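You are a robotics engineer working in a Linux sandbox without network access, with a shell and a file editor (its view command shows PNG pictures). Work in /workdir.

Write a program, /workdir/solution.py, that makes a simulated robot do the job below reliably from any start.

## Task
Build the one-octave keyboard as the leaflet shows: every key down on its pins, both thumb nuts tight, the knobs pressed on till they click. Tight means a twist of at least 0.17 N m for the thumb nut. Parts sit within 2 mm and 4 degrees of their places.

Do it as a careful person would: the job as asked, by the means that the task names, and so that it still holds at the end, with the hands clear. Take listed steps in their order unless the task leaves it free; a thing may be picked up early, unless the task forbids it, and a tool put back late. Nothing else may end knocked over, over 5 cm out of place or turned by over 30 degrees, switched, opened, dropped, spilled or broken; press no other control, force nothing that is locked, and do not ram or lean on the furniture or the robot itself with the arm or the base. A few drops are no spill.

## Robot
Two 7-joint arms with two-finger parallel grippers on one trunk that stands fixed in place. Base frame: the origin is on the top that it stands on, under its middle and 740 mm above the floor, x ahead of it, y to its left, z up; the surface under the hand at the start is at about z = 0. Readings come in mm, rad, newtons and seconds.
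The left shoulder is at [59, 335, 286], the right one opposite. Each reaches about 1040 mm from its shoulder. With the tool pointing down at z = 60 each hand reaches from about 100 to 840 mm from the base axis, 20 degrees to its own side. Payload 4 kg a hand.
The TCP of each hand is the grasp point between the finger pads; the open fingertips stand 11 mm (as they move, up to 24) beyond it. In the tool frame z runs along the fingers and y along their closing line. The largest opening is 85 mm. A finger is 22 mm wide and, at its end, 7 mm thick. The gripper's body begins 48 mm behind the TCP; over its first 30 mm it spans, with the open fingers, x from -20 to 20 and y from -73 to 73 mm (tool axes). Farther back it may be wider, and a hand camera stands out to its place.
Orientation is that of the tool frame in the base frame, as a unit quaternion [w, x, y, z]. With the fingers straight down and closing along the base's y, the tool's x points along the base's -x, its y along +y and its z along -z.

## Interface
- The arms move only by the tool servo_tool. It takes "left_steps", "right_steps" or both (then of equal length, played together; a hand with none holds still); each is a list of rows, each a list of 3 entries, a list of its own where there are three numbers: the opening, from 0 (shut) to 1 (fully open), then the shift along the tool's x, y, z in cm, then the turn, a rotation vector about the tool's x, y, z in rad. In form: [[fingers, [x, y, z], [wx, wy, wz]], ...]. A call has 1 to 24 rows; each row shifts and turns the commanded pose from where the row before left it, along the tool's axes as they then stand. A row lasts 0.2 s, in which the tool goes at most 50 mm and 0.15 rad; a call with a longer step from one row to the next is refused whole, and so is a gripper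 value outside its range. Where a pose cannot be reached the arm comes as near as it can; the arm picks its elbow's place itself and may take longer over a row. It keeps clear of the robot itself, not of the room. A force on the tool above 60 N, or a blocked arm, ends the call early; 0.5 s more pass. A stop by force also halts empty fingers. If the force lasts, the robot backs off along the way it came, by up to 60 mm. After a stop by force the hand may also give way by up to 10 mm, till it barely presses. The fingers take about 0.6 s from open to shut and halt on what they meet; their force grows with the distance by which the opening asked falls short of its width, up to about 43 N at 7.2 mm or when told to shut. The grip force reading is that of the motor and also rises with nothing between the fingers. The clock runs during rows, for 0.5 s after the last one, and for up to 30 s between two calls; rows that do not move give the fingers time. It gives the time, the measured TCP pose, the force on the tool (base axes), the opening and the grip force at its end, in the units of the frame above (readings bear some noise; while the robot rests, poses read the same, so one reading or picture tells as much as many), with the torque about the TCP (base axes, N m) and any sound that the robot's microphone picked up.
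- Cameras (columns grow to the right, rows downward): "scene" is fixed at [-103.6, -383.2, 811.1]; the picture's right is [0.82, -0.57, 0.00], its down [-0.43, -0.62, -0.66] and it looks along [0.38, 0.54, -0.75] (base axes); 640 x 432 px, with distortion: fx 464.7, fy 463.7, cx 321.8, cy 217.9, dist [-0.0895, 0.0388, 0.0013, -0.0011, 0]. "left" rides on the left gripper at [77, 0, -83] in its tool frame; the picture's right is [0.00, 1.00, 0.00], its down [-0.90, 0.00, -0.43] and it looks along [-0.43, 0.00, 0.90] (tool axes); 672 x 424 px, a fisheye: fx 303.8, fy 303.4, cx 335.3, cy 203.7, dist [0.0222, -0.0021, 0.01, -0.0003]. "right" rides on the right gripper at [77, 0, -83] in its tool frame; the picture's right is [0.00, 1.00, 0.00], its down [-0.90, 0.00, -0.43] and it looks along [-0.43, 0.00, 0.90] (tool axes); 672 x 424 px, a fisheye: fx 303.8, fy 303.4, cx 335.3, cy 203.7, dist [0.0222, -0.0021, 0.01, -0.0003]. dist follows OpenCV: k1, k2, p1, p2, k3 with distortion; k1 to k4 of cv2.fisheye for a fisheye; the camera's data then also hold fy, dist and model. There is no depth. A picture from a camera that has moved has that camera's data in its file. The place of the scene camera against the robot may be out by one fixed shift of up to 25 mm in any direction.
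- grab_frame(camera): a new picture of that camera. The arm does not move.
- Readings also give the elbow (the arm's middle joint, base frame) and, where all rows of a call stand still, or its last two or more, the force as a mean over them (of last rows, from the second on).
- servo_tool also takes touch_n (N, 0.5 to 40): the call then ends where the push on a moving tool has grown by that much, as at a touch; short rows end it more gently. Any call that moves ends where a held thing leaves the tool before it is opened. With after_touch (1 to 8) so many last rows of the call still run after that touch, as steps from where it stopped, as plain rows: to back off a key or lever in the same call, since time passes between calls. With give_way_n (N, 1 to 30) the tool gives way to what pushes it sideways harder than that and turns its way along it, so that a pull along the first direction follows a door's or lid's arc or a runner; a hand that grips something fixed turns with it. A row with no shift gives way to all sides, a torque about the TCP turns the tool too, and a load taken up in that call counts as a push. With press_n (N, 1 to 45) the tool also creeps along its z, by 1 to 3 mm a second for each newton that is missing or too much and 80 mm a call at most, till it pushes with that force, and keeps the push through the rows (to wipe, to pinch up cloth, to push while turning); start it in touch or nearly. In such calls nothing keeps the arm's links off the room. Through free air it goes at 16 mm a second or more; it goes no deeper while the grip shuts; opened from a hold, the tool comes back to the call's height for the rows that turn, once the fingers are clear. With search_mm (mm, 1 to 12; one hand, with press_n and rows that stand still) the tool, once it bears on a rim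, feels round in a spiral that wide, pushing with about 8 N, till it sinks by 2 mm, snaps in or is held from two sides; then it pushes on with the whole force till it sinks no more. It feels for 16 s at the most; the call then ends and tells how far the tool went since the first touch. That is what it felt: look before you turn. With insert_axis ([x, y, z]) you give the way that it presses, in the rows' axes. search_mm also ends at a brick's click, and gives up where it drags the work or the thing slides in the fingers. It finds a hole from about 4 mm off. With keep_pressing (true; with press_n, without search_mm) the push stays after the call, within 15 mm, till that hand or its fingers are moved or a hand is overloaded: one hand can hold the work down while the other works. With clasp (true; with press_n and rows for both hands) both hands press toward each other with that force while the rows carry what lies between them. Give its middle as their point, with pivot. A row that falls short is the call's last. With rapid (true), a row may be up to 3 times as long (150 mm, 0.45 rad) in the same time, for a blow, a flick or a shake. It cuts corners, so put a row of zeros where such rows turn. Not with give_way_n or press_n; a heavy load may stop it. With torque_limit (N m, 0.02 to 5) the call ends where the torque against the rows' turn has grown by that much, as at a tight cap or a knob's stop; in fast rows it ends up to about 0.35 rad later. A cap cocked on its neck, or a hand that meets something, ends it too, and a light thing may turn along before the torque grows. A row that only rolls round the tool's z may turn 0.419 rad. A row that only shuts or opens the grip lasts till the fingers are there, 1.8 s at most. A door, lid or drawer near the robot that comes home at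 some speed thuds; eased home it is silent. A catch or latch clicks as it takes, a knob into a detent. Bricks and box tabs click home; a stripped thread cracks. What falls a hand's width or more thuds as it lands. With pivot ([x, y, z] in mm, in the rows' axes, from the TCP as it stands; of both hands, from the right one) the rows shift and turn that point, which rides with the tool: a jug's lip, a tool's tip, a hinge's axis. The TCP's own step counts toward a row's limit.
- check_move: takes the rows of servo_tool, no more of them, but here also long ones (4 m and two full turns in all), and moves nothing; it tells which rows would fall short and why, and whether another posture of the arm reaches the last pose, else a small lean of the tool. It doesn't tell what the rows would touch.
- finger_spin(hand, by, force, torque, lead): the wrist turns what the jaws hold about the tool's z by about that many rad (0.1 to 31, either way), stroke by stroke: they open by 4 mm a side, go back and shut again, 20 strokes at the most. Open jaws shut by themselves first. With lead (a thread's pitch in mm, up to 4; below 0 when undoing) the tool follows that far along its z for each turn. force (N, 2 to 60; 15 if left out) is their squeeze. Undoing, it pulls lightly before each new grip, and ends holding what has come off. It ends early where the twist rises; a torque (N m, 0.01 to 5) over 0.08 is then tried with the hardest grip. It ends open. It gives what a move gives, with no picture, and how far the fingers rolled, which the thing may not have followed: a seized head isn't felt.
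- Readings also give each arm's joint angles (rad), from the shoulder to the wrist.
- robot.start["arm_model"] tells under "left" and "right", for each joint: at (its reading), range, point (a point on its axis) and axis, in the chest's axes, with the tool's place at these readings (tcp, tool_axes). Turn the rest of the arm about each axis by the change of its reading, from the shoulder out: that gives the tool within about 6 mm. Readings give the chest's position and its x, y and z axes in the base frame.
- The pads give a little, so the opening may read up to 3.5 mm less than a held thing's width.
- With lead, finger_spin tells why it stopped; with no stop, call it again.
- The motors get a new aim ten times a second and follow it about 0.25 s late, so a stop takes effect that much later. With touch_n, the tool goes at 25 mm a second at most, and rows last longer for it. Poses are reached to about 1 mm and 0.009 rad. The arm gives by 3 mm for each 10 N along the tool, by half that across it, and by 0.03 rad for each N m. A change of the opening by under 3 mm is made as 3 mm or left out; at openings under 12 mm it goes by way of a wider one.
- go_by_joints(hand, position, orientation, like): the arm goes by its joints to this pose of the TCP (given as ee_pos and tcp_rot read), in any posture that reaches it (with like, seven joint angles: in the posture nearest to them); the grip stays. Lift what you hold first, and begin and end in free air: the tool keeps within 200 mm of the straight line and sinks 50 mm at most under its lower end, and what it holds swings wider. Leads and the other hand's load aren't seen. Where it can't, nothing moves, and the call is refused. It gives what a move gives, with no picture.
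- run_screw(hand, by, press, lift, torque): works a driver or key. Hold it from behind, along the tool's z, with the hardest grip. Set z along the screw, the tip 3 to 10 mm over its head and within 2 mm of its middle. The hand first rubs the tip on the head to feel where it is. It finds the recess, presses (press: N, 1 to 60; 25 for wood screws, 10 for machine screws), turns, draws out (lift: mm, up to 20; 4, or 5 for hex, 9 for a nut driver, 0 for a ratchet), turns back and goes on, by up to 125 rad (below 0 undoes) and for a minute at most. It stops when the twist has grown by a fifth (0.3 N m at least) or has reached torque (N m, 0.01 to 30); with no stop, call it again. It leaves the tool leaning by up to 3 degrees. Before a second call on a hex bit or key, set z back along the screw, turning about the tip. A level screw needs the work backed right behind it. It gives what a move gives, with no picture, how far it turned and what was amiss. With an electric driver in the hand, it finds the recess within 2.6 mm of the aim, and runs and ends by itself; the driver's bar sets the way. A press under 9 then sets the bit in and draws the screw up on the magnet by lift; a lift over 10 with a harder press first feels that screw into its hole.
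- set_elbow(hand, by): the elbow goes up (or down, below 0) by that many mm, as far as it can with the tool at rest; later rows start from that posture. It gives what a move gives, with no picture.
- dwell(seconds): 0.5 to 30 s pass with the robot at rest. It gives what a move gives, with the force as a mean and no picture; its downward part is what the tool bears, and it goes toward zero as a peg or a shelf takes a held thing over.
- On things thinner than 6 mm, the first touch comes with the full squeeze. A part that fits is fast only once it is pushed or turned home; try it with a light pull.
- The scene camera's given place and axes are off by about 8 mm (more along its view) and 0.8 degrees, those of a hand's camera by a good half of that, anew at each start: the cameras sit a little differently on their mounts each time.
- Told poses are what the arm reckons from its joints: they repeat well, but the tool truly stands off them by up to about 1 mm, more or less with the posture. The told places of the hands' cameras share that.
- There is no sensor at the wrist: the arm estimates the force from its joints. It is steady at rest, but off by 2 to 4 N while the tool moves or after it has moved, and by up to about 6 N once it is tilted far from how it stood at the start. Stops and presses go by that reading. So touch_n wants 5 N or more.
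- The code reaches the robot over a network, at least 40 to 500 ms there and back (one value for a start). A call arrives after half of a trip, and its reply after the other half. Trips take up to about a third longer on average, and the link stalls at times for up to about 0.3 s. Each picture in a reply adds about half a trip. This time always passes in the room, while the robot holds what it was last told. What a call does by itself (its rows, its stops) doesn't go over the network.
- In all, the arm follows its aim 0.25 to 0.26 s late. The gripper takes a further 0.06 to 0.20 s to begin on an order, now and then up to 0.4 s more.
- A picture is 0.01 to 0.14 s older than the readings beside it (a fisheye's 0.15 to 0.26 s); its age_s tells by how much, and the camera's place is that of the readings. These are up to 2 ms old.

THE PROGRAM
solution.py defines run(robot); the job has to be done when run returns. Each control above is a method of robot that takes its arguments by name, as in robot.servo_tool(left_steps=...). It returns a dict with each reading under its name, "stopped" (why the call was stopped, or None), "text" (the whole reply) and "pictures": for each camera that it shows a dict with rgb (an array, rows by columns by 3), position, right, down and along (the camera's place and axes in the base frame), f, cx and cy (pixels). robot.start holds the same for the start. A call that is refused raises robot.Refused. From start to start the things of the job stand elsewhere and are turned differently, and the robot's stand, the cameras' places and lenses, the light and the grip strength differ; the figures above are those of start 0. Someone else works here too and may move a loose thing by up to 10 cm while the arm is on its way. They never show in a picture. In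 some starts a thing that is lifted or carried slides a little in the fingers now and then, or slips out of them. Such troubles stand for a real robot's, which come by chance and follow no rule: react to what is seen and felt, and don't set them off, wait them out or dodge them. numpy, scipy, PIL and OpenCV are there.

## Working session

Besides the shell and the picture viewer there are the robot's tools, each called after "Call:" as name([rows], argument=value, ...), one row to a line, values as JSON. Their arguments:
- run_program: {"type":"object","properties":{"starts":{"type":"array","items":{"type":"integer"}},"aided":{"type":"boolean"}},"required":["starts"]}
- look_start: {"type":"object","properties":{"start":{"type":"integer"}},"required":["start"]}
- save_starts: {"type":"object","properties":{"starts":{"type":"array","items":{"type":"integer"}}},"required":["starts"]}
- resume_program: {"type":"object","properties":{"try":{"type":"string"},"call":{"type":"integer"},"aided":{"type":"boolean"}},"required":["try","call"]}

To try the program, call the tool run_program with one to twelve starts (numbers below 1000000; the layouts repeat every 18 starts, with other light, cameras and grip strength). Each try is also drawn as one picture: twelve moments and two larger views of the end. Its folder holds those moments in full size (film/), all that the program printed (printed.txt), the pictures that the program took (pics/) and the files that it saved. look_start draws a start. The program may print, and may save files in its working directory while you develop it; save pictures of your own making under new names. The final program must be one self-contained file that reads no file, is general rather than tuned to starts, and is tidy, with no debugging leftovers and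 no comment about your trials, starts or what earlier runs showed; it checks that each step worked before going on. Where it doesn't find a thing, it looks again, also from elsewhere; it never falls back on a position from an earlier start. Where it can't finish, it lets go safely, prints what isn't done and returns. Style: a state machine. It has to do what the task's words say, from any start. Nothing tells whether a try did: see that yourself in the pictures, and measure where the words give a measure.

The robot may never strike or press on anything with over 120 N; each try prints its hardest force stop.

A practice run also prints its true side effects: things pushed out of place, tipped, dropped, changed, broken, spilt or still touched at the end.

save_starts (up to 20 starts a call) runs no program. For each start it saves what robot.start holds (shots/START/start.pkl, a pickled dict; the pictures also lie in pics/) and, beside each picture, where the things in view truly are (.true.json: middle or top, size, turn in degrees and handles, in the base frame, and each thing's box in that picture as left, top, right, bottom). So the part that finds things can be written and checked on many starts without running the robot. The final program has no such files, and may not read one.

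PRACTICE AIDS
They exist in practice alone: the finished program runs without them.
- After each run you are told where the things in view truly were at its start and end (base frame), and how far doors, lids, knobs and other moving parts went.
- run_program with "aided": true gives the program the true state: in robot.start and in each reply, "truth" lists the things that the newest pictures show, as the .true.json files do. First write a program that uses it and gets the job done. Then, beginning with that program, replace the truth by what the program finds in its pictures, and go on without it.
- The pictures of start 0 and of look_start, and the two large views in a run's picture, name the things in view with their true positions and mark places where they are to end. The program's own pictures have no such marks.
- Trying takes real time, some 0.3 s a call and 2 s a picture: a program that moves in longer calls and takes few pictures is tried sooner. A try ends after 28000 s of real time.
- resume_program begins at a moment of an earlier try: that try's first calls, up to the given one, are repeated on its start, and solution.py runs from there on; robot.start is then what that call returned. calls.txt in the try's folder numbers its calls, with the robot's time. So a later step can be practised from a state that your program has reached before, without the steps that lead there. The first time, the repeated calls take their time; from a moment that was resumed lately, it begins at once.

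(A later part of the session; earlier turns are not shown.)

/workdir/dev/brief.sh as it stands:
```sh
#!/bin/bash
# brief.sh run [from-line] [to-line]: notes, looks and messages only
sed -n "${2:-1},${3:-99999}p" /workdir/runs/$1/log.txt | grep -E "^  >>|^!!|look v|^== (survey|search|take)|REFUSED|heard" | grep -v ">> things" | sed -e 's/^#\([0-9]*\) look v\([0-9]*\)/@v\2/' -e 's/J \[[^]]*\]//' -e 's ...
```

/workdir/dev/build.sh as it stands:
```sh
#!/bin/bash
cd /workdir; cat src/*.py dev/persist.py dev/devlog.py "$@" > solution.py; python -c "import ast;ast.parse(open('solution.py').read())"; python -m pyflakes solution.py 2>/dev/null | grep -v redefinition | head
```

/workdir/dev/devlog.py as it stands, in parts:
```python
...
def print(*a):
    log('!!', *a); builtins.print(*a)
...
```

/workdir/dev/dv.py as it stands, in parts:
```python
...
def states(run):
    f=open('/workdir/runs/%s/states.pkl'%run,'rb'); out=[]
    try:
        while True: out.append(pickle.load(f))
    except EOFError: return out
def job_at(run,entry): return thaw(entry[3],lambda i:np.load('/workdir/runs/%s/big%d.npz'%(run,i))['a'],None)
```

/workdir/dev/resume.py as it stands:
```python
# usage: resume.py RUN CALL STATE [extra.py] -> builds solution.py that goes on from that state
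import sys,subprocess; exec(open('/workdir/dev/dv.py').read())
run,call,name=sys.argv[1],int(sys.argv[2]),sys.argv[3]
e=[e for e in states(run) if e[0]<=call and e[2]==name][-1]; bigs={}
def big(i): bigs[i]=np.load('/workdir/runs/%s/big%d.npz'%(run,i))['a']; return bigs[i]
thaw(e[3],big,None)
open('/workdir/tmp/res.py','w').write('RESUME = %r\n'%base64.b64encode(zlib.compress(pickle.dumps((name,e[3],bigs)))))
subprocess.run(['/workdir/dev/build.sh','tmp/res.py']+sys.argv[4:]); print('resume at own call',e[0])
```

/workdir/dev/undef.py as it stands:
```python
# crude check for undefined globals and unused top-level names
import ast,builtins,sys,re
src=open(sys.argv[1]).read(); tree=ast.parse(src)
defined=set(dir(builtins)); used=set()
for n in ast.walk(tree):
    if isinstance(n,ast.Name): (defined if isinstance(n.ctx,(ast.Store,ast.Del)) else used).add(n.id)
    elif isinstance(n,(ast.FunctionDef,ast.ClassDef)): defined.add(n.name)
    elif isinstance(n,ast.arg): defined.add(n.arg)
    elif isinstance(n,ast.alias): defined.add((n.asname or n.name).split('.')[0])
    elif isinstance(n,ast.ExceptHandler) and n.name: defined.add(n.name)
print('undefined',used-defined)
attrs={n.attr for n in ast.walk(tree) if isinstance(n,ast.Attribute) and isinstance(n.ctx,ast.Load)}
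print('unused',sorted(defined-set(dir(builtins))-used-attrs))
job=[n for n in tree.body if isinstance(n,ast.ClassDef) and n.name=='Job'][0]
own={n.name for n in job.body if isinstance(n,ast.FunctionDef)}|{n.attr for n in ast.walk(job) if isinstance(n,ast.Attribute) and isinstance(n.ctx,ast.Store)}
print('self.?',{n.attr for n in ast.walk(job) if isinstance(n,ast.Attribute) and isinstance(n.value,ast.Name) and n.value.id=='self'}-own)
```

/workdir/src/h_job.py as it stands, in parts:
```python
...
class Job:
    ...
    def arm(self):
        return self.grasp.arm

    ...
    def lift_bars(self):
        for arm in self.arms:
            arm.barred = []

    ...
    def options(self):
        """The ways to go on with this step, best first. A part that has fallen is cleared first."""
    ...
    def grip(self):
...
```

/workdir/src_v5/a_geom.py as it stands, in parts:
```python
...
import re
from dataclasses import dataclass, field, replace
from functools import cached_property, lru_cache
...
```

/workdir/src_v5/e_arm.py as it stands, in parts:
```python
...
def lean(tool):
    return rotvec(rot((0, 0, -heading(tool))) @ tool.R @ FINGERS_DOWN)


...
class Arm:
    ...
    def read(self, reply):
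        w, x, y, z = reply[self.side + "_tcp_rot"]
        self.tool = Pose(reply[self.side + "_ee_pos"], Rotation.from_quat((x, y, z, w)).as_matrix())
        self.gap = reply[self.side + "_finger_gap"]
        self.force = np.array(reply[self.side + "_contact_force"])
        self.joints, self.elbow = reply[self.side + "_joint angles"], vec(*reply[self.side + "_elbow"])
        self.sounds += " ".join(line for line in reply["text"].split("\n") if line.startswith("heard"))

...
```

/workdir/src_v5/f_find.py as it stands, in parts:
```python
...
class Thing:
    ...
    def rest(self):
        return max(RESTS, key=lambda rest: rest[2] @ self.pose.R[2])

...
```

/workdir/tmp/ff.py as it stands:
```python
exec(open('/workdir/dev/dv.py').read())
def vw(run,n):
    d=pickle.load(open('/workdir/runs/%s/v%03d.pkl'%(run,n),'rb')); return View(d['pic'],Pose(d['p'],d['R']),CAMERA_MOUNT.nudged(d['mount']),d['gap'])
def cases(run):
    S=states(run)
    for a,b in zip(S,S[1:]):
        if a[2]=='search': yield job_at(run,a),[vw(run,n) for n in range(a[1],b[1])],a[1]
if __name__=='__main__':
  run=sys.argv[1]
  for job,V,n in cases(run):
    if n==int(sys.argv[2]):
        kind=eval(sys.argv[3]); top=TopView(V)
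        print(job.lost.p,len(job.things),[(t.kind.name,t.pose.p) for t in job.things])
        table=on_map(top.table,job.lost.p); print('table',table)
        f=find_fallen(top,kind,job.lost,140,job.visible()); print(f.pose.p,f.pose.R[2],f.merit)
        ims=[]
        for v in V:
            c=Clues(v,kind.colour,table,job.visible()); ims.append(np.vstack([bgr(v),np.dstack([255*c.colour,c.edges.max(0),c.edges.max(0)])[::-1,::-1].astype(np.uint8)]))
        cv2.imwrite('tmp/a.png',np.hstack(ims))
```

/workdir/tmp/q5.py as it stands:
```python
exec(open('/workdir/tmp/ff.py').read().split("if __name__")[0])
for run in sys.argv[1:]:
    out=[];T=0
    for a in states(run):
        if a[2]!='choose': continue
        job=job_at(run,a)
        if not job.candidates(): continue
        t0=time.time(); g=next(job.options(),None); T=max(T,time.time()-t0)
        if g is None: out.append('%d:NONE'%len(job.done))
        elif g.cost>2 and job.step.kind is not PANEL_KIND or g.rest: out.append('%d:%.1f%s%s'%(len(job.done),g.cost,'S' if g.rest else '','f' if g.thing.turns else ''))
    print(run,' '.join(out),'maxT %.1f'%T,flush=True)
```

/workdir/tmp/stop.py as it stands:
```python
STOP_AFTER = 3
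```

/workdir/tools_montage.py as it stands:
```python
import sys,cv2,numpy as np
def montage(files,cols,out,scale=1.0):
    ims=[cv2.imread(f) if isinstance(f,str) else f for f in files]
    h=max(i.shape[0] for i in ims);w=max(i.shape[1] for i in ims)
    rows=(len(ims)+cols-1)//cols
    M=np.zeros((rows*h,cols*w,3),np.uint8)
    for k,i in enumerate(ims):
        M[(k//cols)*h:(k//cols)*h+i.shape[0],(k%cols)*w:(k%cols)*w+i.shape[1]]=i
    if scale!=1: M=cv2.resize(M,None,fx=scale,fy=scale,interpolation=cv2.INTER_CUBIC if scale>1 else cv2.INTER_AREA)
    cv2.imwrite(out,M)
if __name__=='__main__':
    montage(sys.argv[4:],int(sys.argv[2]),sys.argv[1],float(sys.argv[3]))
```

```bash
cd /workdir && sed -i 's/^from dataclasses/from collections import defaultdict\nfrom dataclasses/' src/a_geom.py && cat > tmp/r3.py <<'EOF'
exec(open('/workdir/tmp/ff.py').read().split("if __name__")[0])
for run,k in (('019_start13',-3),('019_start13',-16),('019_start20',-2),('019_start12',-2)):
    S=[a for a in states(run) if a[2]=='choose']
    job=job_at(run,S[k]); job.lift_bars(); job.setbacks=1
    t0=time.time(); O=list(job.options()); print(run,S[k][0],len(O),time.time()-t0)
    for w in O[:5]: print('  ',w.arm.side,w.thing.pose.p,w.grip.p,w.width,w.opening,round(w.cost,2),w.askew,w.rest and (w.rest.p,w.rest.R[2]), lean(w.thing.pose@w.take))
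EOF
python tmp/r3.py; python tmp/q5.py 019_start29 019_start9 019_start13 018_start9 018_start13 018_start0
```

```text
019_start13 832 18 1.3811841011047363
   left [406.101 272.101   5.3  ] [13.603  0.    18.195] 80.5 85.0 12.07 False (array([416., 282.,   0.]), array([0., 0., 1.])) [ 0.    -0.524  0.   ]
   left [406.101 272.101   5.3  ] [13.603  0.    18.195] 80.5 85.0 12.2 False (array([418., 202.,   0.]), array([0., 0., 1.])) [ 0.    -0.524  0.   ]
   left [406.101 272.101   5.3  ] [13.603  0.    18.195] 80.5 85.0 12.45 False (array([290., 272.,   0.]), array([0., 0., 1.])) [ 0.    -0.524  0.   ]
   left [406.101 272.101   5.3  ] [20.42 -8.   14.  ] 28 42 16.52 False (array([402. , 282. ,   5.3]), array([1., 0., 0.])) [-0.  0. -0.]
   left [406.101 272.101   5.3  ] [20.42 -8.   14.  ] 28 42 16.6 False (array([408.101, 192.101,   5.3  ]), array([1., 0., 0.])) [-0.  0. -0.]
019_start13 598 18 1.3516528606414795
   left [487.881 338.736   6.166] [11.162  0.     7.228] 80.5 85.0 18.57 False (array([408.101, 192.101,   5.3  ]), array([1., 0., 0.])) [ 0.    -0.132 -0.   ]
   left [487.881 338.736   6.166] [11.162  0.     7.228] 80.5 85.0 18.58 False (array([416. , 296. ,   5.3]), array([1., 0., 0.])) [ 0.    -0.132 -0.   ]
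   left [487.881 338.736   6.166] [11.162  0.     7.228] 80.5 85.0 18.62 False (array([430. , 282. ,   5.3]), array([1., 0., 0.])) [ 0.    -0.132 -0.   ]
   left [487.881 338.736   6.166] [9.837 0.    8.002] 80.5 85.0 18.91 False (array([408.101, 192.101,   5.3  ]), array([1., 0., 0.])) [ 0.    -0.001 -0.   ]
   left [487.881 338.736   6.166] [9.837 0.    8.002] 80.5 85.0 18.91 False (array([416. , 296. ,   5.3]), array([1., 0., 0.])) [ 0.    -0.001 -0.   ]
019_start20 840 18 0.9195895195007324
   left [ 237.142 -342.027   25.247] [ 12.25  -38.     18.311] 26.9 40.9 20.68 True (array([ 253.672, -169.672,    8.607]), array([0.765, 0.   , 0.644])) [ 0.   -0.06 -0.  ]
   left [ 237.142 -342.027   25.247] [ 12.25  -38.     18.311] 26.9 40.9 20.68 True (array([ 253.672, -169.672,    8.607]), array([0.765, 0.   , 0.644])) [-0.    0.06 -0.  ]
   left [ 237.142 -342.027   25.247] [ 12.25  -38.     18.311] 26.9 40.9 20.73 True (array([ 258.   , -167.88 ,    8.607]), array([0.765, 0.   , 0.644])) [ 0.   -0.06 -0.  ]
   left [ 237.142 -342.027   25.247] [ 12.25  -38.     18.311] 26.9 40.9 20.73 True (array([ 258.   , -167.88 ,    8.607]), array([0.765, 0.   , 0.644])) [-0.    0.06 -0.  ]
   left [ 237.142 -342.027   25.247] [ 12.25  -38.     18.311] 26.9 40.9 20.75 True (array([ 251.88 , -174.   ,    8.607]), array([0.765, 0.   , 0.644])) [ 0.   -0.06 -0.  ]
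019_start12 895 18 1.0967473983764648
   right [243.933 -46.857  24.171] [13.017 -3.    20.915] 19.5 33.5 17.77 True (array([132.016, -18.016,   7.986]), array([0.71 , 0.   , 0.704])) [-0.    -0.052 -0.   ]
   right [243.933 -46.857  24.171] [ 12.136 -38.     20.04 ] 27.4 41.4 17.83 True (array([133.679, -14.   ,   7.986]), array([0.71 , 0.   , 0.704])) [-0.    -0.052 -0.   ]
   right [243.933 -46.857  24.171] [13.017 -3.    20.915] 19.5 33.5 17.85 True (array([130.016,  73.984,   7.986]), array([0.71 , 0.   , 0.704])) [-0.    -0.052 -0.   ]
   right [243.933 -46.857  24.171] [13.017 -3.    20.915] 19.5 33.5 17.86 True (array([123.984, -18.016,   7.986]), array([0.71 , 0.   , 0.704])) [-0.    -0.052 -0.   ]
   right [243.933 -46.857  24.171] [ 12.136 -38.     20.04 ] 27.4 41.4 17.87 True (array([130.016,  73.984,   7.986]), array([0.71 , 0.   , 0.704])) [-0.    -0.052 -0.   ]
019_start29 9:18.0Sf 9:10.2Sf 11:11.2Sf 11:13.2Sf 11:9.7Sf 12:2.7 maxT 1.6
019_start9 5:3.1 5:4.2 17:16.6Sf 17:12.0Sf 17:7.0Sf maxT 6.9
019_start13 3:2.7 8:16.4Sf 8:10.6Sf 10:16.4Sf 10:9.5Sf 12:4.6 12:18.6Sf 12:12.1Sf 12:12.1Sf 12:12.1Sf 12:12.1Sf 12:12.1Sf 12:12.1Sf 12:12.1Sf 12:12.1Sf 12:12.1Sf 12:12.1Sf 12:12.1Sf 12:12.1Sf 12:12.1Sf 12:12.1Sf 12:12.1Sf maxT 1.9
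018_start9 4:13.5Sf 4:6.6Sf 5:3.2 14:12.4 14:27.5Sf 14:19.6Sf 15:19.7Sf 15:23.2Sf 15:19.3Sf 15:19.8Sf 15:23.7Sf 15:12.5 16:11.3 16:32.4Sf 16:22.5Sf 16:19.4Sf 16:19.4Sf 16:19.4Sf 16:19.4Sf 16:19.4Sf 16:19.4Sf 16:19.4Sf 16:19.4Sf 16:19.4Sf 16:19.4Sf 16:19.4Sf 16:19.4Sf 16:19.4Sf 16:19.4Sf maxT 6.0
018_start13 3:3.0 10:17.9Sf 10:25.2Sf 10:18.1Sf 10:18.8Sf 11:10.5Sf 11:18.0Sf 11:9.8Sf 12:2.9 15:9.2Sf 16:18.0Sf 16:29.6Sf 16:45.0Sf 16:60.0Sf 16:71.6Sf 16:90.3Sf 16:102.0Sf 16:113.6Sf 16:132.7Sf 16:144.2Sf 16:160.5Sf 16:174.7Sf 16:186.2Sf 16:205.4Sf 16:216.9Sf 16:230.8Sf maxT 3.3
018_start0 3:2.8 4:13.1Sf 4:7.1Sf 4:14.1Sf 4:7.1Sf 12:10.0Sf 12:23.8Sf 12:25.0Sf 12:33.3Sf 12:34.3Sf 12:26.3Sf 12:38.3Sf 12:10.2Sf maxT 5.7
```

```bash
cd /workdir && cat > tmp/r4.py <<'EOF'
exec(open('/workdir/dev/dv.py').read())
for run in sys.argv[1:]:
    S=states(run); print(run,[(b[0],b[2],len(job_at(run,b).done)) for a,b in zip(S,S[1:]) if a[2]=='search'])
EOF
python tmp/r4.py 019_start12 019_start20 018_start20 018_start13; echo "STOP_AFTER=2" > tmp/stop.py; python dev/resume.py 019_start12 105 choose tmp/stop.py
```

```text
019_start12 [(114, 'choose', 1), (197, 'choose', 3), (222, 'choose', 3)]
019_start20 [(202, 'choose', 4), (263, 'choose', 5)]
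018_start20 [(115, 'choose', 1), (278, 'choose', 5), (398, 'choose', 8), (483, 'choose', 10), (584, 'choose', 11), (668, 'choose', 12), (695, 'choose', 12), (850, 'choose', 13), (874, 'choose', 13), (899, 'choose', 13), (992, 'choose', 13)]
018_start13 [(112, 'choose', 1), (195, 'choose', 3), (445, 'choose', 9), (500, 'choose', 10), (542, 'choose', 10), (564, 'choose', 10), (640, 'choose', 11), (864, 'choose', 15), (963, 'choose', 16)]
resume at own call 87
```

```bash
cd /workdir && python dev/resume.py 019_start12 114 choose tmp/stop.py
```

```text
resume at own call 114
```

Call:
resume_program(try="019_start12", call=114, aided=true)

```text
start 12: the program ran to its end; ended at 284 s after 55 calls; force stops 0; side effects: none; picture: runs/020_start12/film.png
truly, at the start (base frame, mm): keyboard case middle [280.0, 30.0, 30.0], turned -90.0 degrees; white piano key middle [196.0, -188.0, 8.0], turned -89.0 degrees; white piano key middle [306.0, 174.0, 8.0], turned -88.0 degrees; white piano key middle [200.0, 359.0, 8.0], turned -72.0 degrees; white piano key middle [332.0, -275.0, 8.0], turned -85.0 degrees; white piano key middle [228.0, -129.0, 8.0], turned -83.0 degrees; white piano key middle [255.0, 285.0, 8.0], turned -92.0 degrees; white piano key middle [254.0, -228.0, 8.0], turned -89.0 degrees; white piano key middle [269.0, 216.0, 8.0], turned -87.0 degrees; black piano key middle [131.0, 188.0, 14.0], turned -2.0 degrees; black piano key middle [430.0, 196.0, 14.0], turned -97.0 degrees; black piano key middle [436.0, 359.0, 14.0], turned -51.0 degrees; black piano key middle [505.0, 285.0, 14.0], turned -111.0 degrees; black piano key middle [341.0, 376.0, 14.0], turned 39.0 degrees; top panel middle [438.0, 51.0, 16.0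], turned -92.0 degrees; thumb nut middle [350.0, -207.0, 7.0], turned 4.0 degrees
truly, at the end (base frame, mm): keyboard case middle [280.0, 30.0, 30.0], turned -90.0 degrees; white piano key middle [196.0, -188.0, 8.0], turned -89.0 degrees; white piano key middle [306.0, 174.0, 8.0], turned -88.0 degrees; white piano key middle [200.0, 359.0, 8.0], turned -72.0 degrees; white piano key middle [262.0, 112.0, 25.0], turned -90.0 degrees; white piano key middle [262.0, 89.0, 25.0], turned -90.0 degrees; white piano key middle [255.0, 285.0, 8.0], turned -92.0 degrees; white piano key middle [254.0, -228.0, 8.0], turned -89.0 degrees; white piano key middle [269.0, 216.0, 8.0], turned -87.0 degrees; black piano key middle [131.0, 188.0, 14.0], turned -2.0 degrees; black piano key middle [430.0, 196.0, 14.0], turned -97.0 degrees; black piano key middle [436.0, 359.0, 14.0], turned -51.0 degrees; black piano key middle [505.0, 285.0, 14.0], turned -111.0 degrees; black piano key middle [341.0, 376.0, 14.0], turned 39.0 degrees; top panel middle [438.0, 51.0, 16.0], turned -92.0 degrees; thumb nut middle [350.0, -207.0, 7.0], turned 4.0 degrees
white key D: set down, to fall onto a flat
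```

```bash
cd /workdir; W=220 dev/brief.sh 020_start12; grep -n "panel: it slipped" runs/018_start20/log.txt; echo "STOP_AFTER=14" > tmp/stop.py; python dev/resume.py 018_start20 850 choose tmp/stop.py
```

```text
 >> chosen white key D left <white key1 [243.93 -46.86 24.17] yaw -84.0 up [ 0.71 -0.05 0.7 ] m0.75> grip [ 12. -38. 20.] lean [-0. -0.05] open 41 rel 0 cost 17.70 -> [ 121.98 -108.02 7.99] yaw -135.0 up [0.71 0. 0.7 ] l
@v000  >> held [ 0.37 0.21 0.18 0.24 -0.33 2.4 ] 0.69 0.60
!! white key D: set down, to fall onto a flat
== search (1 done)
@v001 @v002 @v003  >> searched <white key1 [ 121.63 -108.73 -0.24] yaw -136.8 up [0. 0. 1.] m0.72> 0 False
 >> chosen white key D left <white key1 [ 121.63 -108.73 -0.24] yaw -136.8 up [0. 0. 1.] m0.72> grip [ 0. 15. 33.] lean [0. 0.] open 25 rel 2 cost 0.12
@v004  >> seen <white key1 [ 122.26 -108.93 0.03] yaw -136.8 up [ 0. -0. 1.] m0.72> [-0.33 0.58 0.27 -0.44 0.02 0.36]
@v005  >> held [-0.15 -0.51 -0.18 -5.61 -0.22 0.34] 0.87 0.61
 >> case [-0.02 0.27 0.83 -0.44 -0.44 0.71] 0.83 567
 >> inserted 2.58 [-0.25 -0.12 -0. -4.98 -2.27 -8.82] [ 0.1 -0.3 -1.2]
 >> pressed 9 -1.07 [-0.8 0.7 3.7] 
@v006  >> checked [-0.28 0.26 -0.3 0.54 -0.48 3.14] 0.65
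1087:!! panel: it slipped from the fingers
1142:!! panel: it slipped from the fingers
resume at own call 850
```

```bash
cd /workdir && W=230 dev/brief.sh 018_start20 1070 1330 | cut -c1-230 | head -60
```

```text
@v113  >> seen <panel [ 481.36 -406.15 17.51] yaw -91.9 up [0. 0. 1.] m0.75> [ 1.15 -1.28 0.87 -0.07 -1.1 -0.57]
!! HOOK drops at [ 481.08 -406.72 140.18] yaw -91.9 up [-0. 0. 1.]
#836 r 1 rows t=1276.4 [482.2, -382.9, 161.2] F [-0.8, -2.1, -0.5] gap 78.4/0 ['heard: thud']
!! panel: it slipped from the fingers
== search (13 done)
@v114 @v115 @v116  >> searched <panel [ 460.09 -412.11 23.57] yaw -82.8 up [-0.09 -0. 1. ] m0.78> 0 False
 >> chosen panel right <panel [ 460.09 -412.11 23.57] yaw -82.8 up [-0.09 -0. 1. ] m0.78> grip [-24. 0. 21.] lean [-0. 0.09] open 72 rel 0 cost 12.93
@v117  >> seen <panel [ 460.01 -412.1 23.78] yaw -82.9 up [-0.09 -0. 1. ] m0.82> [-0.04 -0.07 0.21 -0.2 -0.93 -2.13]
!! panel: the fingers did not get it
== search (13 done)
@v118 @v119 @v120  >> case [-0.45 0.51 0.5 -0.28 -0.26 -0.39] 0.78 4482
 >> searched <panel [ 471.23 -410.77 17.24] yaw -86.4 up [0. 0. 1.] m0.76> 0 False
 >> chosen panel right <panel [ 471.23 -410.77 17.24] yaw -86.4 up [0. 0. 1.] m0.76> grip [-24. 0. 21.] lean [ 0. -0.] open 66 rel 0 cost 14.77
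@v121  >> seen <panel [ 471.2 -410.94 17.72] yaw -86.5 up [0. 0. 1.] m0.79> [ 0.17 -0.04 0.48 -0.01 0.46 -1.46]
!! panel: it slipped from the fingers
== search (13 done)
@v122 @v123 @v124  >> searched <panel [ 462.29 -411.55 16.57] yaw -83.9 up [0.01 0.28 0.96] m0.69> 0 True
 >> chosen panel right <panel [ 462.29 -411.55 16.57] yaw -83.9 up [0.01 0.28 0.96] m0.69> grip [ 0. 0. 21.] lean [ 0.28 -0.01] open 66 rel 2 cost 60.39
!! panel: something is in the way of the fingers
 >> chosen panel right <panel [ 462.29 -411.55 16.57] yaw -83.9 up [0.01 0.28 0.96] m0.69> grip [ 0. 0. 21.] lean [-0.28 0.01] open 66 rel 2 cost 116.88
!! panel: something is in the way of the fingers
 >> chosen panel right <panel [ 462.29 -411.55 16.57] yaw -83.9 up [0.01 0.28 0.96] m0.69> grip [24. 0. 21.] lean [ 0.28 -0.01] open 66 rel 2 cost 173.76
!! panel: something is in the way of the fingers
 >> chosen panel right <panel [ 462.29 -411.55 16.57] yaw -83.9 up [0.01 0.28 0.96] m0.69> grip [24. 0. 21.] lean [-0.28 0.01] open 66 rel 2 cost 230.28
!! panel: something is in the way of the fingers
 >> chosen panel right <panel [ 462.29 -411.55 16.57] yaw -83.9 up [0.01 0.28 0.96] m0.69> grip [ 3. 0. 23.] lean [ 0.28 -0.26] open 72 rel 3 cost 286.62
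!! panel: something is in the way of the fingers
 >> chosen panel right <panel [ 462.29 -411.55 16.57] yaw -83.9 up [0.01 0.28 0.96] m0.69> grip [ 3. -0. 23.] lean [-0.28 0.26] open 72 rel 3 cost 341.34
!! panel: something is in the way of the fingers
 >> chosen panel right <panel [ 462.29 -411.55 16.57] yaw -83.9 up [0.01 0.28 0.96] m0.69> grip [26. 0. 23.] lean [ 0.28 -0.26] open 66 rel 3 cost 398.77
!! panel: something is in the way of the fingers
 >> chosen panel right <panel [ 462.29 -411.55 16.57] yaw -83.9 up [0.01 0.28 0.96] m0.69> grip [26. -0. 23.] lean [-0.28 0.26] open 66 rel 3 cost 453.82
!! panel: something is in the way of the fingers
 >> chosen panel right <panel [ 462.29 -411.55 16.57] yaw -83.9 up [0.01 0.28 0.96] m0.69> grip [-2. 0. 24.] lean [ 0.28 -0.5 ] open 72 rel 3 cost 509.78
!! panel: something is in the way of the fingers
 >> chosen panel right <panel [ 462.29 -411.55 16.57] yaw -83.9 up [0.01 0.28 0.96] m0.69> grip [21. 0. 24.] lean [ 0.28 -0.5 ] open 72 rel 3 cost 564.89
!! panel: something is in the way of the fingers
 >> chosen panel right <panel [ 462.29 -411.55 16.57] yaw -83.9 up [0.01 0.28 0.96] m0.69> grip [-2. 0. 24.] lean [-0.28 0.5 ] open 72 rel 3 cost 618.50
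!! panel: something is in the way of the fingers
 >> chosen panel right <panel [ 462.29 -411.55 16.57] yaw -83.9 up [0.01 0.28 0.96] m0.69> grip [21. 0. 24.] lean [-0.28 0.5 ] open 72 rel 3 cost 673.68
!! panel: something is in the way of the fingers
 >> chosen panel right <panel [ 462.29 -411.55 16.57] yaw -83.9 up [0.01 0.28 0.96] m0.69> grip [ 3. 0. 23.] lean [ 0.28 -0.26] open 72 rel 3 cost 732.03
!! panel: the fingers did not get it
== search (13 done)
@v125 @v126 @v127  >> case [-0.55 -0.73 -0.33 -0.31 0.15 0.44] 0.48 2736
 >> case moved [-0.56 12.82 0.1 1.84 -0.26 1. ] 0.77 4370
 >> searched <panel [ 449.13 -414.13 14.16] yaw -83.6 up [0. 0.21 0.98] m0.75> 0 True
 >> chosen panel right <panel [ 449.13 -414.13 14.16] yaw -83.6 up [0. 0.21 0.98] m0.75> grip [ 0. 0. 21.] lean [ 0.22 -0. ] open 66 rel 2 cost 56.77
!! panel: something is in the way of the fingers
!! Not done: panel, left thumb nut, right thumb nut, pitch knob, tone knob, level knob
```

```bash
cd /workdir; dev/build.sh && python dev/undef.py solution.py
```

```text
undefined set()
unused ['PAD_LENGTH', '_', '__call__', '__getattr__', '__init__', '__matmul__', '_look', 'at_height', 'persistent_id', 'persistent_load', 'run', 'tw', 'words']
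self.? set()
```

Call:
run_program(starts=[202,204,208,212,214,215,216,218,225,229])

```text
start 202: the program ran to its end; ended at 1449 s after 713 calls; force stops 0; side effects: none; picture: runs/021_start202/film.png
truly, at the start (base frame, mm): keyboard case middle [332.0, -23.0, 30.0], turned -87.0 degrees; white piano key middle [337.0, -192.0, 8.0], turned -80.0 degrees; white piano key middle [271.0, 123.0, 8.0], turned 91.0 degrees; white piano key middle [306.0, 289.0, 8.0], turned -90.0 degrees; white piano key middle [231.0, -333.0, 8.0], turned -82.0 degrees; white piano key middle [169.0, 45.0, 8.0], turned -171.0 degrees; white piano key middle [313.0, 235.0, 8.0], turned -90.0 degrees; white piano key middle [320.0, -272.0, 8.0], turned -79.0 degrees; white piano key middle [247.0, 183.0, 8.0], turned -86.0 degrees; black piano key middle [555.0, 267.0, 14.0], turned 100.0 degrees; black piano key middle [470.0, 219.0, 14.0], turned -76.0 degrees; black piano key middle [135.0, 231.0, 14.0], turned -35.0 degrees; black piano key middle [488.0, 341.0, 14.0], turned 130.0 degrees; black piano key middle [383.0, 364.0, 14.0], turned -18.0 degrees; top panel middle [478.0, -7.0, 16.0], turned -86.0 degrees; thumb nut middle [472.0, -357.0, 7.0], turned 71.0 degrees
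truly, at the end (base frame, mm): keyboard case middle [333.0, -24.0, 30.0], turned -87.0 degrees; white piano key middle [311.0, 57.0, 25.0], turned -87.0 degrees; white piano key middle [317.0, -60.0, 25.0], turned -87.0 degrees; white piano key middle [318.0, -84.0, 25.0], turned -87.0 degrees; white piano key middle [315.0, -13.0, 25.0], turned -87.0 degrees; white piano key middle [316.0, -36.0, 25.0], turned -87.0 degrees; white piano key middle [312.0, 34.0, 25.0], turned -88.0 degrees; white piano key middle [313.0, 10.0, 25.0], turned -87.0 degrees; white piano key middle [319.0, -107.0, 25.0], turned -87.0 degrees; black piano key middle [339.0, -47.0, 31.0], turned -87.0 degrees; black piano key middle [335.0, 47.0, 31.0], turned -87.0 degrees; black piano key middle [341.0, -70.0, 31.0], turned -87.0 degrees; black piano key middle [337.0, -24.0, 31.0], turned -87.0 degrees; black piano key middle [336.0, 23.0, 31.0], turned -88.0 degrees; top panel middle [388.0, -20.0, 41.0], turned -87.0 degrees; thumb nut middle [401.0, -116.0, 54.0], turned 91.0 degrees
black key A#: set down, to be gripped anew
tone knob: it slipped from the fingers
tone knob: set down, to be gripped anew

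start 204: the program ran to its end; ended at 1521 s after 676 calls; force stops 0; side effects: none; picture: runs/021_start204/film.png
truly, at the start (base frame, mm): keyboard case middle [329.0, -26.0, 30.0], turned -86.0 degrees; white piano key middle [294.0, -220.0, 8.0], turned -86.0 degrees; white piano key middle [316.0, 130.0, 8.0], turned -98.0 degrees; white piano key middle [292.0, 304.0, 8.0], turned -114.0 degrees; white piano key middle [246.0, -341.0, 8.0], turned -93.0 degrees; white piano key middle [331.0, -176.0, 8.0], turned -90.0 degrees; white piano key middle [294.0, 234.0, 8.0], turned -86.0 degrees; white piano key middle [305.0, -293.0, 8.0], turned -88.0 degrees; white piano key middle [309.0, 179.0, 8.0], turned -90.0 degrees; black piano key middle [573.0, 303.0, 14.0], turned -150.0 degrees; black piano key middle [447.0, 169.0, 14.0], turned -103.0 degrees; black piano key middle [400.0, 247.0, 14.0], turned -9.0 degrees; black piano key middle [468.0, 366.0, 14.0], turned 57.0 degrees; black piano key middle [461.0, 260.0, 14.0], turned 39.0 degrees; top panel middle [476.0, -9.0, 16.0], turned -86.0 degrees; thumb nut middle [433.0, -341.0, 7.0], turned -57.0 degrees
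truly, at the end (base frame, mm): keyboard case middle [330.0, -27.0, 30.0], turned -86.0 degrees; white piano key middle [311.0, -16.0, 25.0], turned -86.0 degrees; white piano key middle [309.0, 31.0, 25.0], turned -87.0 degrees; white piano key middle [315.0, -86.0, 25.0], turned -87.0 degrees; white piano key middle [307.0, 55.0, 25.0], turned -87.0 degrees; white piano key middle [312.0, -39.0, 25.0], turned -86.0 degrees; white piano key middle [314.0, -63.0, 25.0], turned -86.0 degrees; white piano key middle [310.0, 7.0, 25.0], turned -86.0 degrees; white piano key middle [317.0, -109.0, 25.0], turned -86.0 degrees; black piano key middle [337.0, -50.0, 31.0], turned -87.0 degrees; black piano key middle [331.0, 44.0, 31.0], turned -87.0 degrees; black piano key middle [332.0, 20.0, 31.0], turned -86.0 degrees; black piano key middle [339.0, -73.0, 31.0], turned -87.0 degrees; black piano key middle [335.0, -26.0, 31.0], turned -86.0 degrees; top panel middle [385.0, -24.0, 41.0], turned -86.0 degrees; thumb nut middle [400.0, -118.0, 54.0], turned -27.0 degrees
white key A: the fingers did not get it

start 208: the program ran to its end; ended at 1581 s after 806 calls; force stops 0; side effects: none; picture: runs/021_start208/film.png
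truly, at the start (base frame, mm): keyboard case middle [337.0, -19.0, 30.0], turned -93.0 degrees; white piano key middle [127.0, -141.0, 8.0], turned 76.0 degrees; white piano key middle [302.0, 133.0, 8.0], turned -94.0 degrees; white piano key middle [423.0, 354.0, 8.0], turned -82.0 degrees; white piano key middle [284.0, -226.0, 8.0], turned -101.0 degrees; white piano key middle [340.0, -171.0, 8.0], turned -90.0 degrees; white piano key middle [280.0, 293.0, 8.0], turned -58.0 degrees; white piano key middle [401.0, -304.0, 8.0], turned -70.0 degrees; white piano key middle [144.0, 67.0, 8.0], turned -23.0 degrees; black piano key middle [474.0, 124.0, 14.0], turned -83.0 degrees; black piano key middle [464.0, 180.0, 14.0], turned 127.0 degrees; black piano key middle [423.0, 272.0, 14.0], turned -120.0 degrees; black piano key middle [332.0, 197.0, 14.0], turned 72.0 degrees; black piano key middle [555.0, 307.0, 14.0], turned 55.0 degrees; top panel middle [480.0, -20.0, 16.0], turned -90.0 degrees; thumb nut middle [501.0, -342.0, 7.0], turned 10.0 degrees
truly, at the end (base frame, mm): keyboard case middle [338.0, -19.0, 30.0], turned -93.0 degrees; white piano key middle [321.0, -7.0, 25.0], turned -93.0 degrees; white piano key middle [323.0, 41.0, 25.0], turned -93.0 degrees; white piano key middle [322.0, 17.0, 25.0], turned -93.0 degrees; white piano key middle [324.0, 64.0, 25.0], turned -93.0 degrees; white piano key middle [320.0, -30.0, 25.0], turned -93.0 degrees; white piano key middle [318.0, -53.0, 25.0], turned -93.0 degrees; white piano key middle [316.0, -77.0, 25.0], turned -93.0 degrees; white piano key middle [316.0, -100.0, 25.0], turned -93.0 degrees; black piano key middle [346.0, 51.0, 31.0], turned -93.0 degrees; black piano key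 middle [345.0, 28.0, 31.0], turned -93.0 degrees; black piano key middle [341.0, -43.0, 31.0], turned -93.0 degrees; black piano key middle [343.0, -19.0, 31.0], turned -93.0 degrees; black piano key middle [341.0, -66.0, 31.0], turned -93.0 degrees; top panel middle [393.0, -21.0, 41.0], turned -93.0 degrees; thumb nut middle [396.0, -118.0, 54.0], turned 21.0 degrees
white key F: no longer where it was
white key A: it slipped from the fingers
white key A: it slipped from the fingers
white key A: it slipped from the fingers
white key A: no longer where it was
white key A: set down, to be gripped anew
white key A: set down, to be gripped anew

start 212: the program ran to its end; ended at 1248 s after 636 calls; force stops 0; side effects: none; picture: runs/021_start212/film.png
truly, at the start (base frame, mm): keyboard case middle [294.0, -29.0, 30.0], turned -92.0 degrees; white piano key middle [340.0, -225.0, 8.0], turned -95.0 degrees; white piano key middle [207.0, 127.0, 8.0], turned -95.0 degrees; white piano key middle [329.0, 327.0, 8.0], turned -80.0 degrees; white piano key middle [338.0, -335.0, 8.0], turned 106.0 degrees; white piano key middle [326.0, -174.0, 8.0], turned -94.0 degrees; white piano key middle [271.0, 246.0, 8.0], turned -72.0 degrees; white piano key middle [315.0, -273.0, 8.0], turned -94.0 degrees; white piano key middle [317.0, 179.0, 8.0], turned -86.0 degrees; black piano key middle [460.0, 119.0, 14.0], turned -119.0 degrees; black piano key middle [435.0, 201.0, 14.0], turned 54.0 degrees; black piano key middle [558.0, 288.0, 14.0], turned -34.0 degrees; black piano key middle [495.0, 296.0, 14.0], turned 7.0 degrees; black piano key middle [424.0, 293.0, 14.0], turned -5.0 degrees; top panel middle [447.0, -57.0, 16.0],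 turned -90.0 degrees; thumb nut middle [452.0, -341.0, 7.0], turned -121.0 degrees
truly, at the end (base frame, mm): keyboard case middle [294.0, -29.0, 30.0], turned -92.0 degrees; white piano key middle [280.0, 53.0, 25.0], turned -92.0 degrees; white piano key middle [276.0, -64.0, 25.0], turned -92.0 degrees; white piano key middle [274.0, -87.0, 25.0], turned -92.0 degrees; white piano key middle [276.0, -17.0, 25.0], turned -92.0 degrees; white piano key middle [278.0, 30.0, 25.0], turned -92.0 degrees; white piano key middle [276.0, -40.0, 25.0], turned -92.0 degrees; white piano key middle [278.0, 7.0, 25.0], turned -92.0 degrees; white piano key middle [274.0, -111.0, 25.0], turned -92.0 degrees; black piano key middle [298.0, -76.0, 31.0], turned -92.0 degrees; black piano key middle [299.0, -53.0, 31.0], turned -92.0 degrees; black piano key middle [299.0, -29.0, 31.0], turned -92.0 degrees; black piano key middle [302.0, 18.0, 31.0], turned -92.0 degrees; black piano key middle [302.0, 41.0, 31.0], turned -92.0 degrees; top panel middle [350.0, -31.0, 41.0], turned -92.0 degrees; thumb nut middle [355.0, -127.0, 54.0], turned -102.0 degrees

start 214: the program ran to its end; ended at 1505 s after 670 calls; force stops 0; side effects: none; picture: runs/021_start214/film.png
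truly, at the start (base frame, mm): keyboard case middle [318.0, -30.0, 30.0], turned -88.0 degrees; white piano key middle [289.0, -218.0, 8.0], turned -92.0 degrees; white piano key middle [290.0, 137.0, 8.0], turned -87.0 degrees; white piano key middle [433.0, 295.0, 8.0], turned -171.0 degrees; white piano key middle [307.0, -351.0, 8.0], turned -96.0 degrees; white piano key middle [308.0, -176.0, 8.0], turned -90.0 degrees; white piano key middle [332.0, 241.0, 8.0], turned -80.0 degrees; white piano key middle [297.0, -288.0, 8.0], turned -89.0 degrees; white piano key middle [332.0, 186.0, 8.0], turned -89.0 degrees; black piano key middle [420.0, -240.0, 14.0], turned -10.0 degrees; black piano key middle [247.0, 306.0, 14.0], turned -85.0 degrees; black piano key middle [513.0, 258.0, 14.0], turned -115.0 degrees; black piano key middle [609.0, 305.0, 14.0], turned 142.0 degrees; black piano key middle [80.0, 148.0, 14.0], turned 111.0 degrees; top panel middle [483.0, 55.0, 16.0], turned -90.0 degrees; thumb nut middle [563.0, -296.0, 7.0], turned -22.0 degrees
truly, at the end (base frame, mm): keyboard case middle [318.0, -31.0, 30.0], turned -89.0 degrees; white piano key middle [299.0, 51.0, 25.0], turned -89.0 degrees; white piano key middle [299.0, 27.0, 25.0], turned -89.0 degrees; white piano key middle [302.0, -90.0, 25.0], turned -89.0 degrees; white piano key middle [300.0, -19.0, 25.0], turned -89.0 degrees; white piano key middle [301.0, -43.0, 25.0], turned -89.0 degrees; white piano key middle [302.0, -67.0, 25.0], turned -88.0 degrees; white piano key middle [300.0, 4.0, 25.0], turned -89.0 degrees; white piano key middle [303.0, -114.0, 25.0], turned -89.0 degrees; black piano key middle [322.0, 40.0, 31.0], turned -89.0 degrees; black piano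 key middle [324.0, -77.0, 31.0], turned -88.0 degrees; black piano key middle [323.0, 17.0, 31.0], turned -89.0 degrees; black piano key middle [324.0, -31.0, 31.0], turned -89.0 degrees; black piano key middle [324.0, -54.0, 31.0], turned -89.0 degrees; top panel middle [374.0, -29.0, 41.0], turned -89.0 degrees; thumb nut middle [385.0, -125.0, 54.0], turned -1.0 degrees
white key F: set down, to be gripped anew

start 215: the program ran to its end; ended at 1663 s after 761 calls; force stops 0; side effects: none; picture: runs/021_start215/film.png
truly, at the start (base frame, mm): keyboard case middle [271.0, -17.0, 30.0], turned -6.0 degrees; white piano key middle [243.0, -234.0, 8.0], turned -87.0 degrees; white piano key middle [216.0, 123.0, 8.0], turned -81.0 degrees; white piano key middle [276.0, 290.0, 8.0], turned -97.0 degrees; white piano key middle [325.0, -324.0, 8.0], turned -88.0 degrees; white piano key middle [211.0, -176.0, 8.0], turned -84.0 degrees; white piano key middle [132.0, 223.0, 8.0], turned 99.0 degrees; white piano key middle [341.0, -281.0, 8.0], turned -89.0 degrees; white piano key middle [321.0, 193.0, 8.0], turned -102.0 degrees; black piano key middle [447.0, 159.0, 14.0], turned -95.0 degrees; black piano key middle [614.0, 250.0, 14.0], turned 177.0 degrees; black piano key middle [516.0, 260.0, 14.0], turned -81.0 degrees; black piano key middle [447.0, 349.0, 14.0], turned -126.0 degrees; black piano key middle [396.0, 263.0, 14.0], turned -114.0 degrees; top panel middle [481.0, -16.0, 16.0], turned -87.0 degrees; thumb nut middle [484.0, -209.0, 7.0], turned 50.0 degrees
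truly, at the end (base frame, mm): keyboard case middle [271.0, -16.0, 30.0], turned -6.0 degrees; white piano key middle [187.0, -26.0, 25.0], turned -6.0 degrees; white piano key middle [281.0, -36.0, 25.0], turned -6.0 degrees; white piano key middle [234.0, -31.0, 25.0], turned -6.0 degrees; white piano key middle [258.0, -32.0, 25.0], turned -6.0 degrees; white piano key middle [211.0, -28.0, 25.0], turned -6.0 degrees; white piano key middle [304.0, -38.0, 25.0], turned -6.0 degrees; white piano key middle [328.0, -40.0, 25.0], turned -6.0 degrees; white piano key middle [351.0, -42.0, 25.0], turned -6.0 degrees; black piano key middle [202.0, -4.0, 31.0], turned -6.0 degrees; black piano key middle [318.0, -16.0, 31.0], turned -6.0 degrees; black piano key middle [272.0, -11.0, 31.0], turned -6.0 degrees; black piano key middle [295.0, -13.0, 31.0], turned -6.0 degrees; black piano key middle [225.0, -6.0, 31.0], turned -6.0 degrees; top panel middle [276.0, 39.0, 41.0], turned -6.0 degrees; thumb nut middle [373.0, 38.0, 54.0], turned 61.0 degrees
white key A: set down, to be gripped anew
black key A#: it slipped from the fingers
black key A#: set down, to be gripped anew
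level knob: could not be brought to its place
level knob: set down, to be gripped anew

start 216: the program ran to its end; ended at 1365 s after 686 calls; force stops 0; side effects: none; picture: runs/021_start216/film.png
truly, at the start (base frame, mm): keyboard case middle [330.0, 80.0, 30.0], turned -90.0 degrees; white piano key middle [313.0, -132.0, 8.0], turned -95.0 degrees; white piano key middle [148.0, 150.0, 8.0], turned 83.0 degrees; white piano key middle [252.0, 407.0, 8.0], turned -103.0 degrees; white piano key middle [340.0, -255.0, 8.0], turned -88.0 degrees; white piano key middle [191.0, -133.0, 8.0], turned 8.0 degrees; white piano key middle [268.0, 335.0, 8.0], turned -95.0 degrees; white piano key middle [337.0, -195.0, 8.0], turned -87.0 degrees; white piano key middle [197.0, 259.0, 8.0], turned -117.0 degrees; black piano key middle [539.0, 406.0, 14.0], turned 96.0 degrees; black piano key middle [347.0, 256.0, 14.0], turned -118.0 degrees; black piano key middle [473.0, 219.0, 14.0], turned -109.0 degrees; black piano key middle [451.0, 325.0, 14.0], turned -102.0 degrees; black piano key middle [397.0, 460.0, 14.0], turned -166.0 degrees; top panel middle [468.0, 55.0, 16.0], turned -94.0 degrees; thumb nut middle [436.0, -260.0, 7.0], turned 3.0 degrees
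truly, at the end (base frame, mm): keyboard case middle [331.0, 80.0, 30.0], turned -90.0 degrees; white piano key middle [314.0, 162.0, 25.0], turned -90.0 degrees; white piano key middle [313.0, 44.0, 25.0], turned -90.0 degrees; white piano key middle [313.0, 21.0, 25.0], turned -90.0 degrees; white piano key middle [314.0, 92.0, 25.0], turned -90.0 degrees; white piano key middle [314.0, 139.0, 25.0], turned -90.0 degrees; white piano key middle [313.0, 68.0, 25.0], turned -90.0 degrees; white piano key middle [314.0, 115.0, 25.0], turned -90.0 degrees; white piano key middle [313.0, -2.0, 25.0], turned -90.0 degrees; black piano key middle [337.0, 33.0, 31.0], turned -90.0 degrees; black piano key middle [336.0, 127.0, 31.0], turned -90.0 degrees; black piano key middle [337.0, 151.0, 31.0], turned -90.0 degrees; black piano key middle [337.0, 80.0, 31.0], turned -90.0 degrees; black piano key middle [336.0, 56.0, 31.0], turned -90.0 degrees; top panel middle [387.0, 80.0, 41.0], turned -90.0 degrees; thumb nut middle [395.0, -17.0, 54.0], turned 27.0 degrees
white key F: set down, to be gripped anew
white key B: the fingers did not get it

start 218: the program ran to its end; ended at 2225 s after 1141 calls; force stops 0; side effects: none; picture: runs/021_start218/film.png
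truly, at the start (base frame, mm): keyboard case middle [212.0, -410.0, 30.0], turned 94.0 degrees; white piano key middle [378.0, -482.0, 8.0], turned -164.0 degrees; white piano key middle [311.0, -250.0, 8.0], turned -74.0 degrees; white piano key middle [144.0, -161.0, 8.0], turned 120.0 degrees; white piano key middle [332.0, -718.0, 8.0], turned -113.0 degrees; white piano key middle [303.0, -592.0, 8.0], turned -89.0 degrees; white piano key middle [304.0, -189.0, 8.0], turned -91.0 degrees; white piano key middle [143.0, -683.0, 8.0], turned 175.0 degrees; white piano key middle [375.0, -60.0, 8.0], turned -5.0 degrees; black piano key middle [374.0, -347.0, 14.0], turned -69.0 degrees; black piano key middle [448.0, -234.0, 14.0], turned -80.0 degrees; black piano key middle [439.0, -151.0, 14.0], turned -86.0 degrees; black piano key middle [501.0, -43.0, 14.0], turned -170.0 degrees; black piano key middle [451.0, -117.0, 14.0], turned -93.0 degrees; top panel middle [482.0, -406.0, 16.0], turned -92.0 degrees; thumb nut middle [610.0, -719.0, 7.0], turned 116.0 degrees
truly, at the end (base frame, mm): keyboard case middle [343.0, -433.0, 30.0], turned 97.0 degrees; white piano key middle [370.0, -513.0, 25.0], turned 96.0 degrees; white piano key middle [356.0, -397.0, 25.0], turned 97.0 degrees; white piano key middle [365.0, -466.0, 25.0], turned 96.0 degrees; white piano key middle [362.0, -443.0, 25.0], turned 97.0 degrees; white piano key middle [367.0, -490.0, 25.0], turned 96.0 degrees; white piano key middle [359.0, -420.0, 25.0], turned 97.0 degrees; white piano key middle [354.0, -373.0, 25.0], turned 97.0 degrees; white piano key middle [351.0, -350.0, 25.0], turned 97.0 degrees; black piano key middle [335.0, -411.0, 31.0], turned 96.0 degrees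; black piano key middle [337.0, -434.0, 31.0], turned 96.0 degrees; black piano key middle [343.0, -481.0, 31.0], turned 96.0 degrees; black piano key middle [332.0, -388.0, 31.0], turned 97.0 degrees; black piano key middle [346.0, -504.0, 31.0], turned 96.0 degrees; top panel middle [288.0, -439.0, 41.0], turned 97.0 degrees; thumb nut middle [268.0, -346.0, 54.0], turned 98.0 degrees
white key G: set down, to be gripped anew
white key A: set down, to be gripped anew
black key G#: set down, to be gripped anew
right thumb nut: the way to it was blocked
right thumb nut: not to be seen
right thumb nut: not to be seen
right thumb nut: the way to it was blocked
right thumb nut: not to be seen
right thumb nut: not to be seen
right thumb nut: set down, to be gripped anew
pitch knob: not as it was seen before

start 225: the program ran to its end; ended at 1339 s after 693 calls; force stops 0; side effects: none; picture: runs/021_start225/film.png
truly, at the start (base frame, mm): keyboard case middle [275.0, -19.0, 30.0], turned -10.0 degrees; white piano key middle [207.0, -237.0, 8.0], turned -88.0 degrees; white piano key middle [266.0, 130.0, 8.0], turned -102.0 degrees; white piano key middle [486.0, 267.0, 8.0], turned -170.0 degrees; white piano key middle [302.0, -345.0, 8.0], turned -99.0 degrees; white piano key middle [266.0, -180.0, 8.0], turned -90.0 degrees; white piano key middle [420.0, 386.0, 8.0], turned 75.0 degrees; white piano key middle [282.0, -289.0, 8.0], turned -89.0 degrees; white piano key middle [309.0, 187.0, 8.0], turned -90.0 degrees; black piano key middle [436.0, 144.0, 14.0], turned -90.0 degrees; black piano key middle [448.0, 179.0, 14.0], turned -90.0 degrees; black piano key middle [422.0, 249.0, 14.0], turned -163.0 degrees; black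 piano key middle [154.0, 155.0, 14.0], turned 136.0 degrees; black piano key middle [283.0, 246.0, 14.0], turned -121.0 degrees; top panel middle [459.0, -60.0, 16.0], turned -92.0 degrees; thumb nut middle [531.0, -309.0, 7.0], turned 89.0 degrees
truly, at the end (base frame, mm): keyboard case middle [276.0, -19.0, 30.0], turned -10.0 degrees; white piano key middle [191.0, -22.0, 25.0], turned -10.0 degrees; white piano key middle [284.0, -39.0, 25.0], turned -10.0 degrees; white piano key middle [330.0, -47.0, 25.0], turned -10.0 degrees; white piano key middle [261.0, -35.0, 25.0], turned -10.0 degrees; white piano key middle [214.0, -27.0, 25.0], turned -10.0 degrees; white piano key middle [307.0, -44.0, 25.0], turned -10.0 degrees; white piano key middle [238.0, -30.0, 25.0], turned -10.0 degrees; white piano key middle [354.0, -52.0, 25.0], turned -10.0 degrees; black piano key middle [230.0, -6.0, 31.0], turned -10.0 degrees; black piano key middle [277.0, -13.0, 31.0], turned -10.0 degrees; black piano key middle [207.0, -1.0, 31.0], turned -10.0 degrees; black piano key middle [323.0, -23.0, 31.0], turned -10.0 degrees; black piano key middle [300.0, -18.0, 31.0], turned -10.0 degrees; top panel middle [285.0, 35.0, 41.0], turned -10.0 degrees; thumb nut middle [193.0, 61.0, 54.0], turned 136.0 degrees
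white key A: set down, to be gripped anew
pitch knob: the fingers did not get it

start 229: the program ran to its end; ended at 1557 s after 711 calls; force stops 0; side effects: none; picture: runs/021_start229/film.png
truly, at the start (base frame, mm): keyboard case middle [309.0, -19.0, 30.0], turned 96.0 degrees; white piano key middle [456.0, -240.0, 8.0], turned 174.0 degrees; white piano key middle [321.0, 132.0, 8.0], turned -85.0 degrees; white piano key middle [349.0, 299.0, 8.0], turned 84.0 degrees; white piano key middle [329.0, -353.0, 8.0], turned -92.0 degrees; white piano key middle [301.0, -173.0, 8.0], turned -94.0 degrees; white piano key middle [320.0, 249.0, 8.0], turned -90.0 degrees; white piano key middle [286.0, -279.0, 8.0], turned -89.0 degrees; white piano key middle [84.0, 109.0, 8.0], turned 131.0 degrees; black piano key middle [422.0, 369.0, 14.0], turned 67.0 degrees; black piano key middle [567.0, 267.0, 14.0], turned -35.0 degrees; black piano key middle [381.0, 188.0, 14.0], turned -115.0 degrees; black piano key middle [459.0, 246.0, 14.0], turned -72.0 degrees; black piano key middle [506.0, 361.0, 14.0], turned -162.0 degrees; top panel middle [480.0, -20.0, 16.0], turned -90.0 degrees; thumb nut middle [303.0, -230.0, 7.0], turned 144.0 degrees
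truly, at the end (base frame, mm): keyboard case middle [308.0, -19.0, 30.0], turned 96.0 degrees; white piano key middle [333.0, -99.0, 25.0], turned 96.0 degrees; white piano key middle [324.0, -6.0, 25.0], turned 96.0 degrees; white piano key middle [329.0, -52.0, 25.0], turned 96.0 degrees; white piano key middle [326.0, -29.0, 25.0], turned 96.0 degrees; white piano key middle [322.0, 18.0, 25.0], turned 96.0 degrees; white piano key middle [331.0, -75.0, 25.0], turned 95.0 degrees; white piano key middle [319.0, 41.0, 25.0], turned 96.0 degrees; white piano key middle [318.0, 65.0, 25.0], turned 96.0 degrees; black piano key middle [300.0, 4.0, 31.0], turned 96.0 degrees; black piano key middle [302.0, -19.0, 31.0], turned 96.0 degrees; black piano key middle [309.0, -89.0, 31.0], turned 96.0 degrees; black piano key middle [307.0, -66.0, 31.0], turned 96.0 degrees; black piano key middle [297.0, 28.0, 31.0], turned 96.0 degrees; top panel middle [253.0, -24.0, 41.0], turned 95.0 degrees; thumb nut middle [235.0, 71.0, 54.0], turned 122.0 degrees
white key F: set down, to be gripped anew
white key A: no longer where it was
black key G#: set down, to be gripped anew
```

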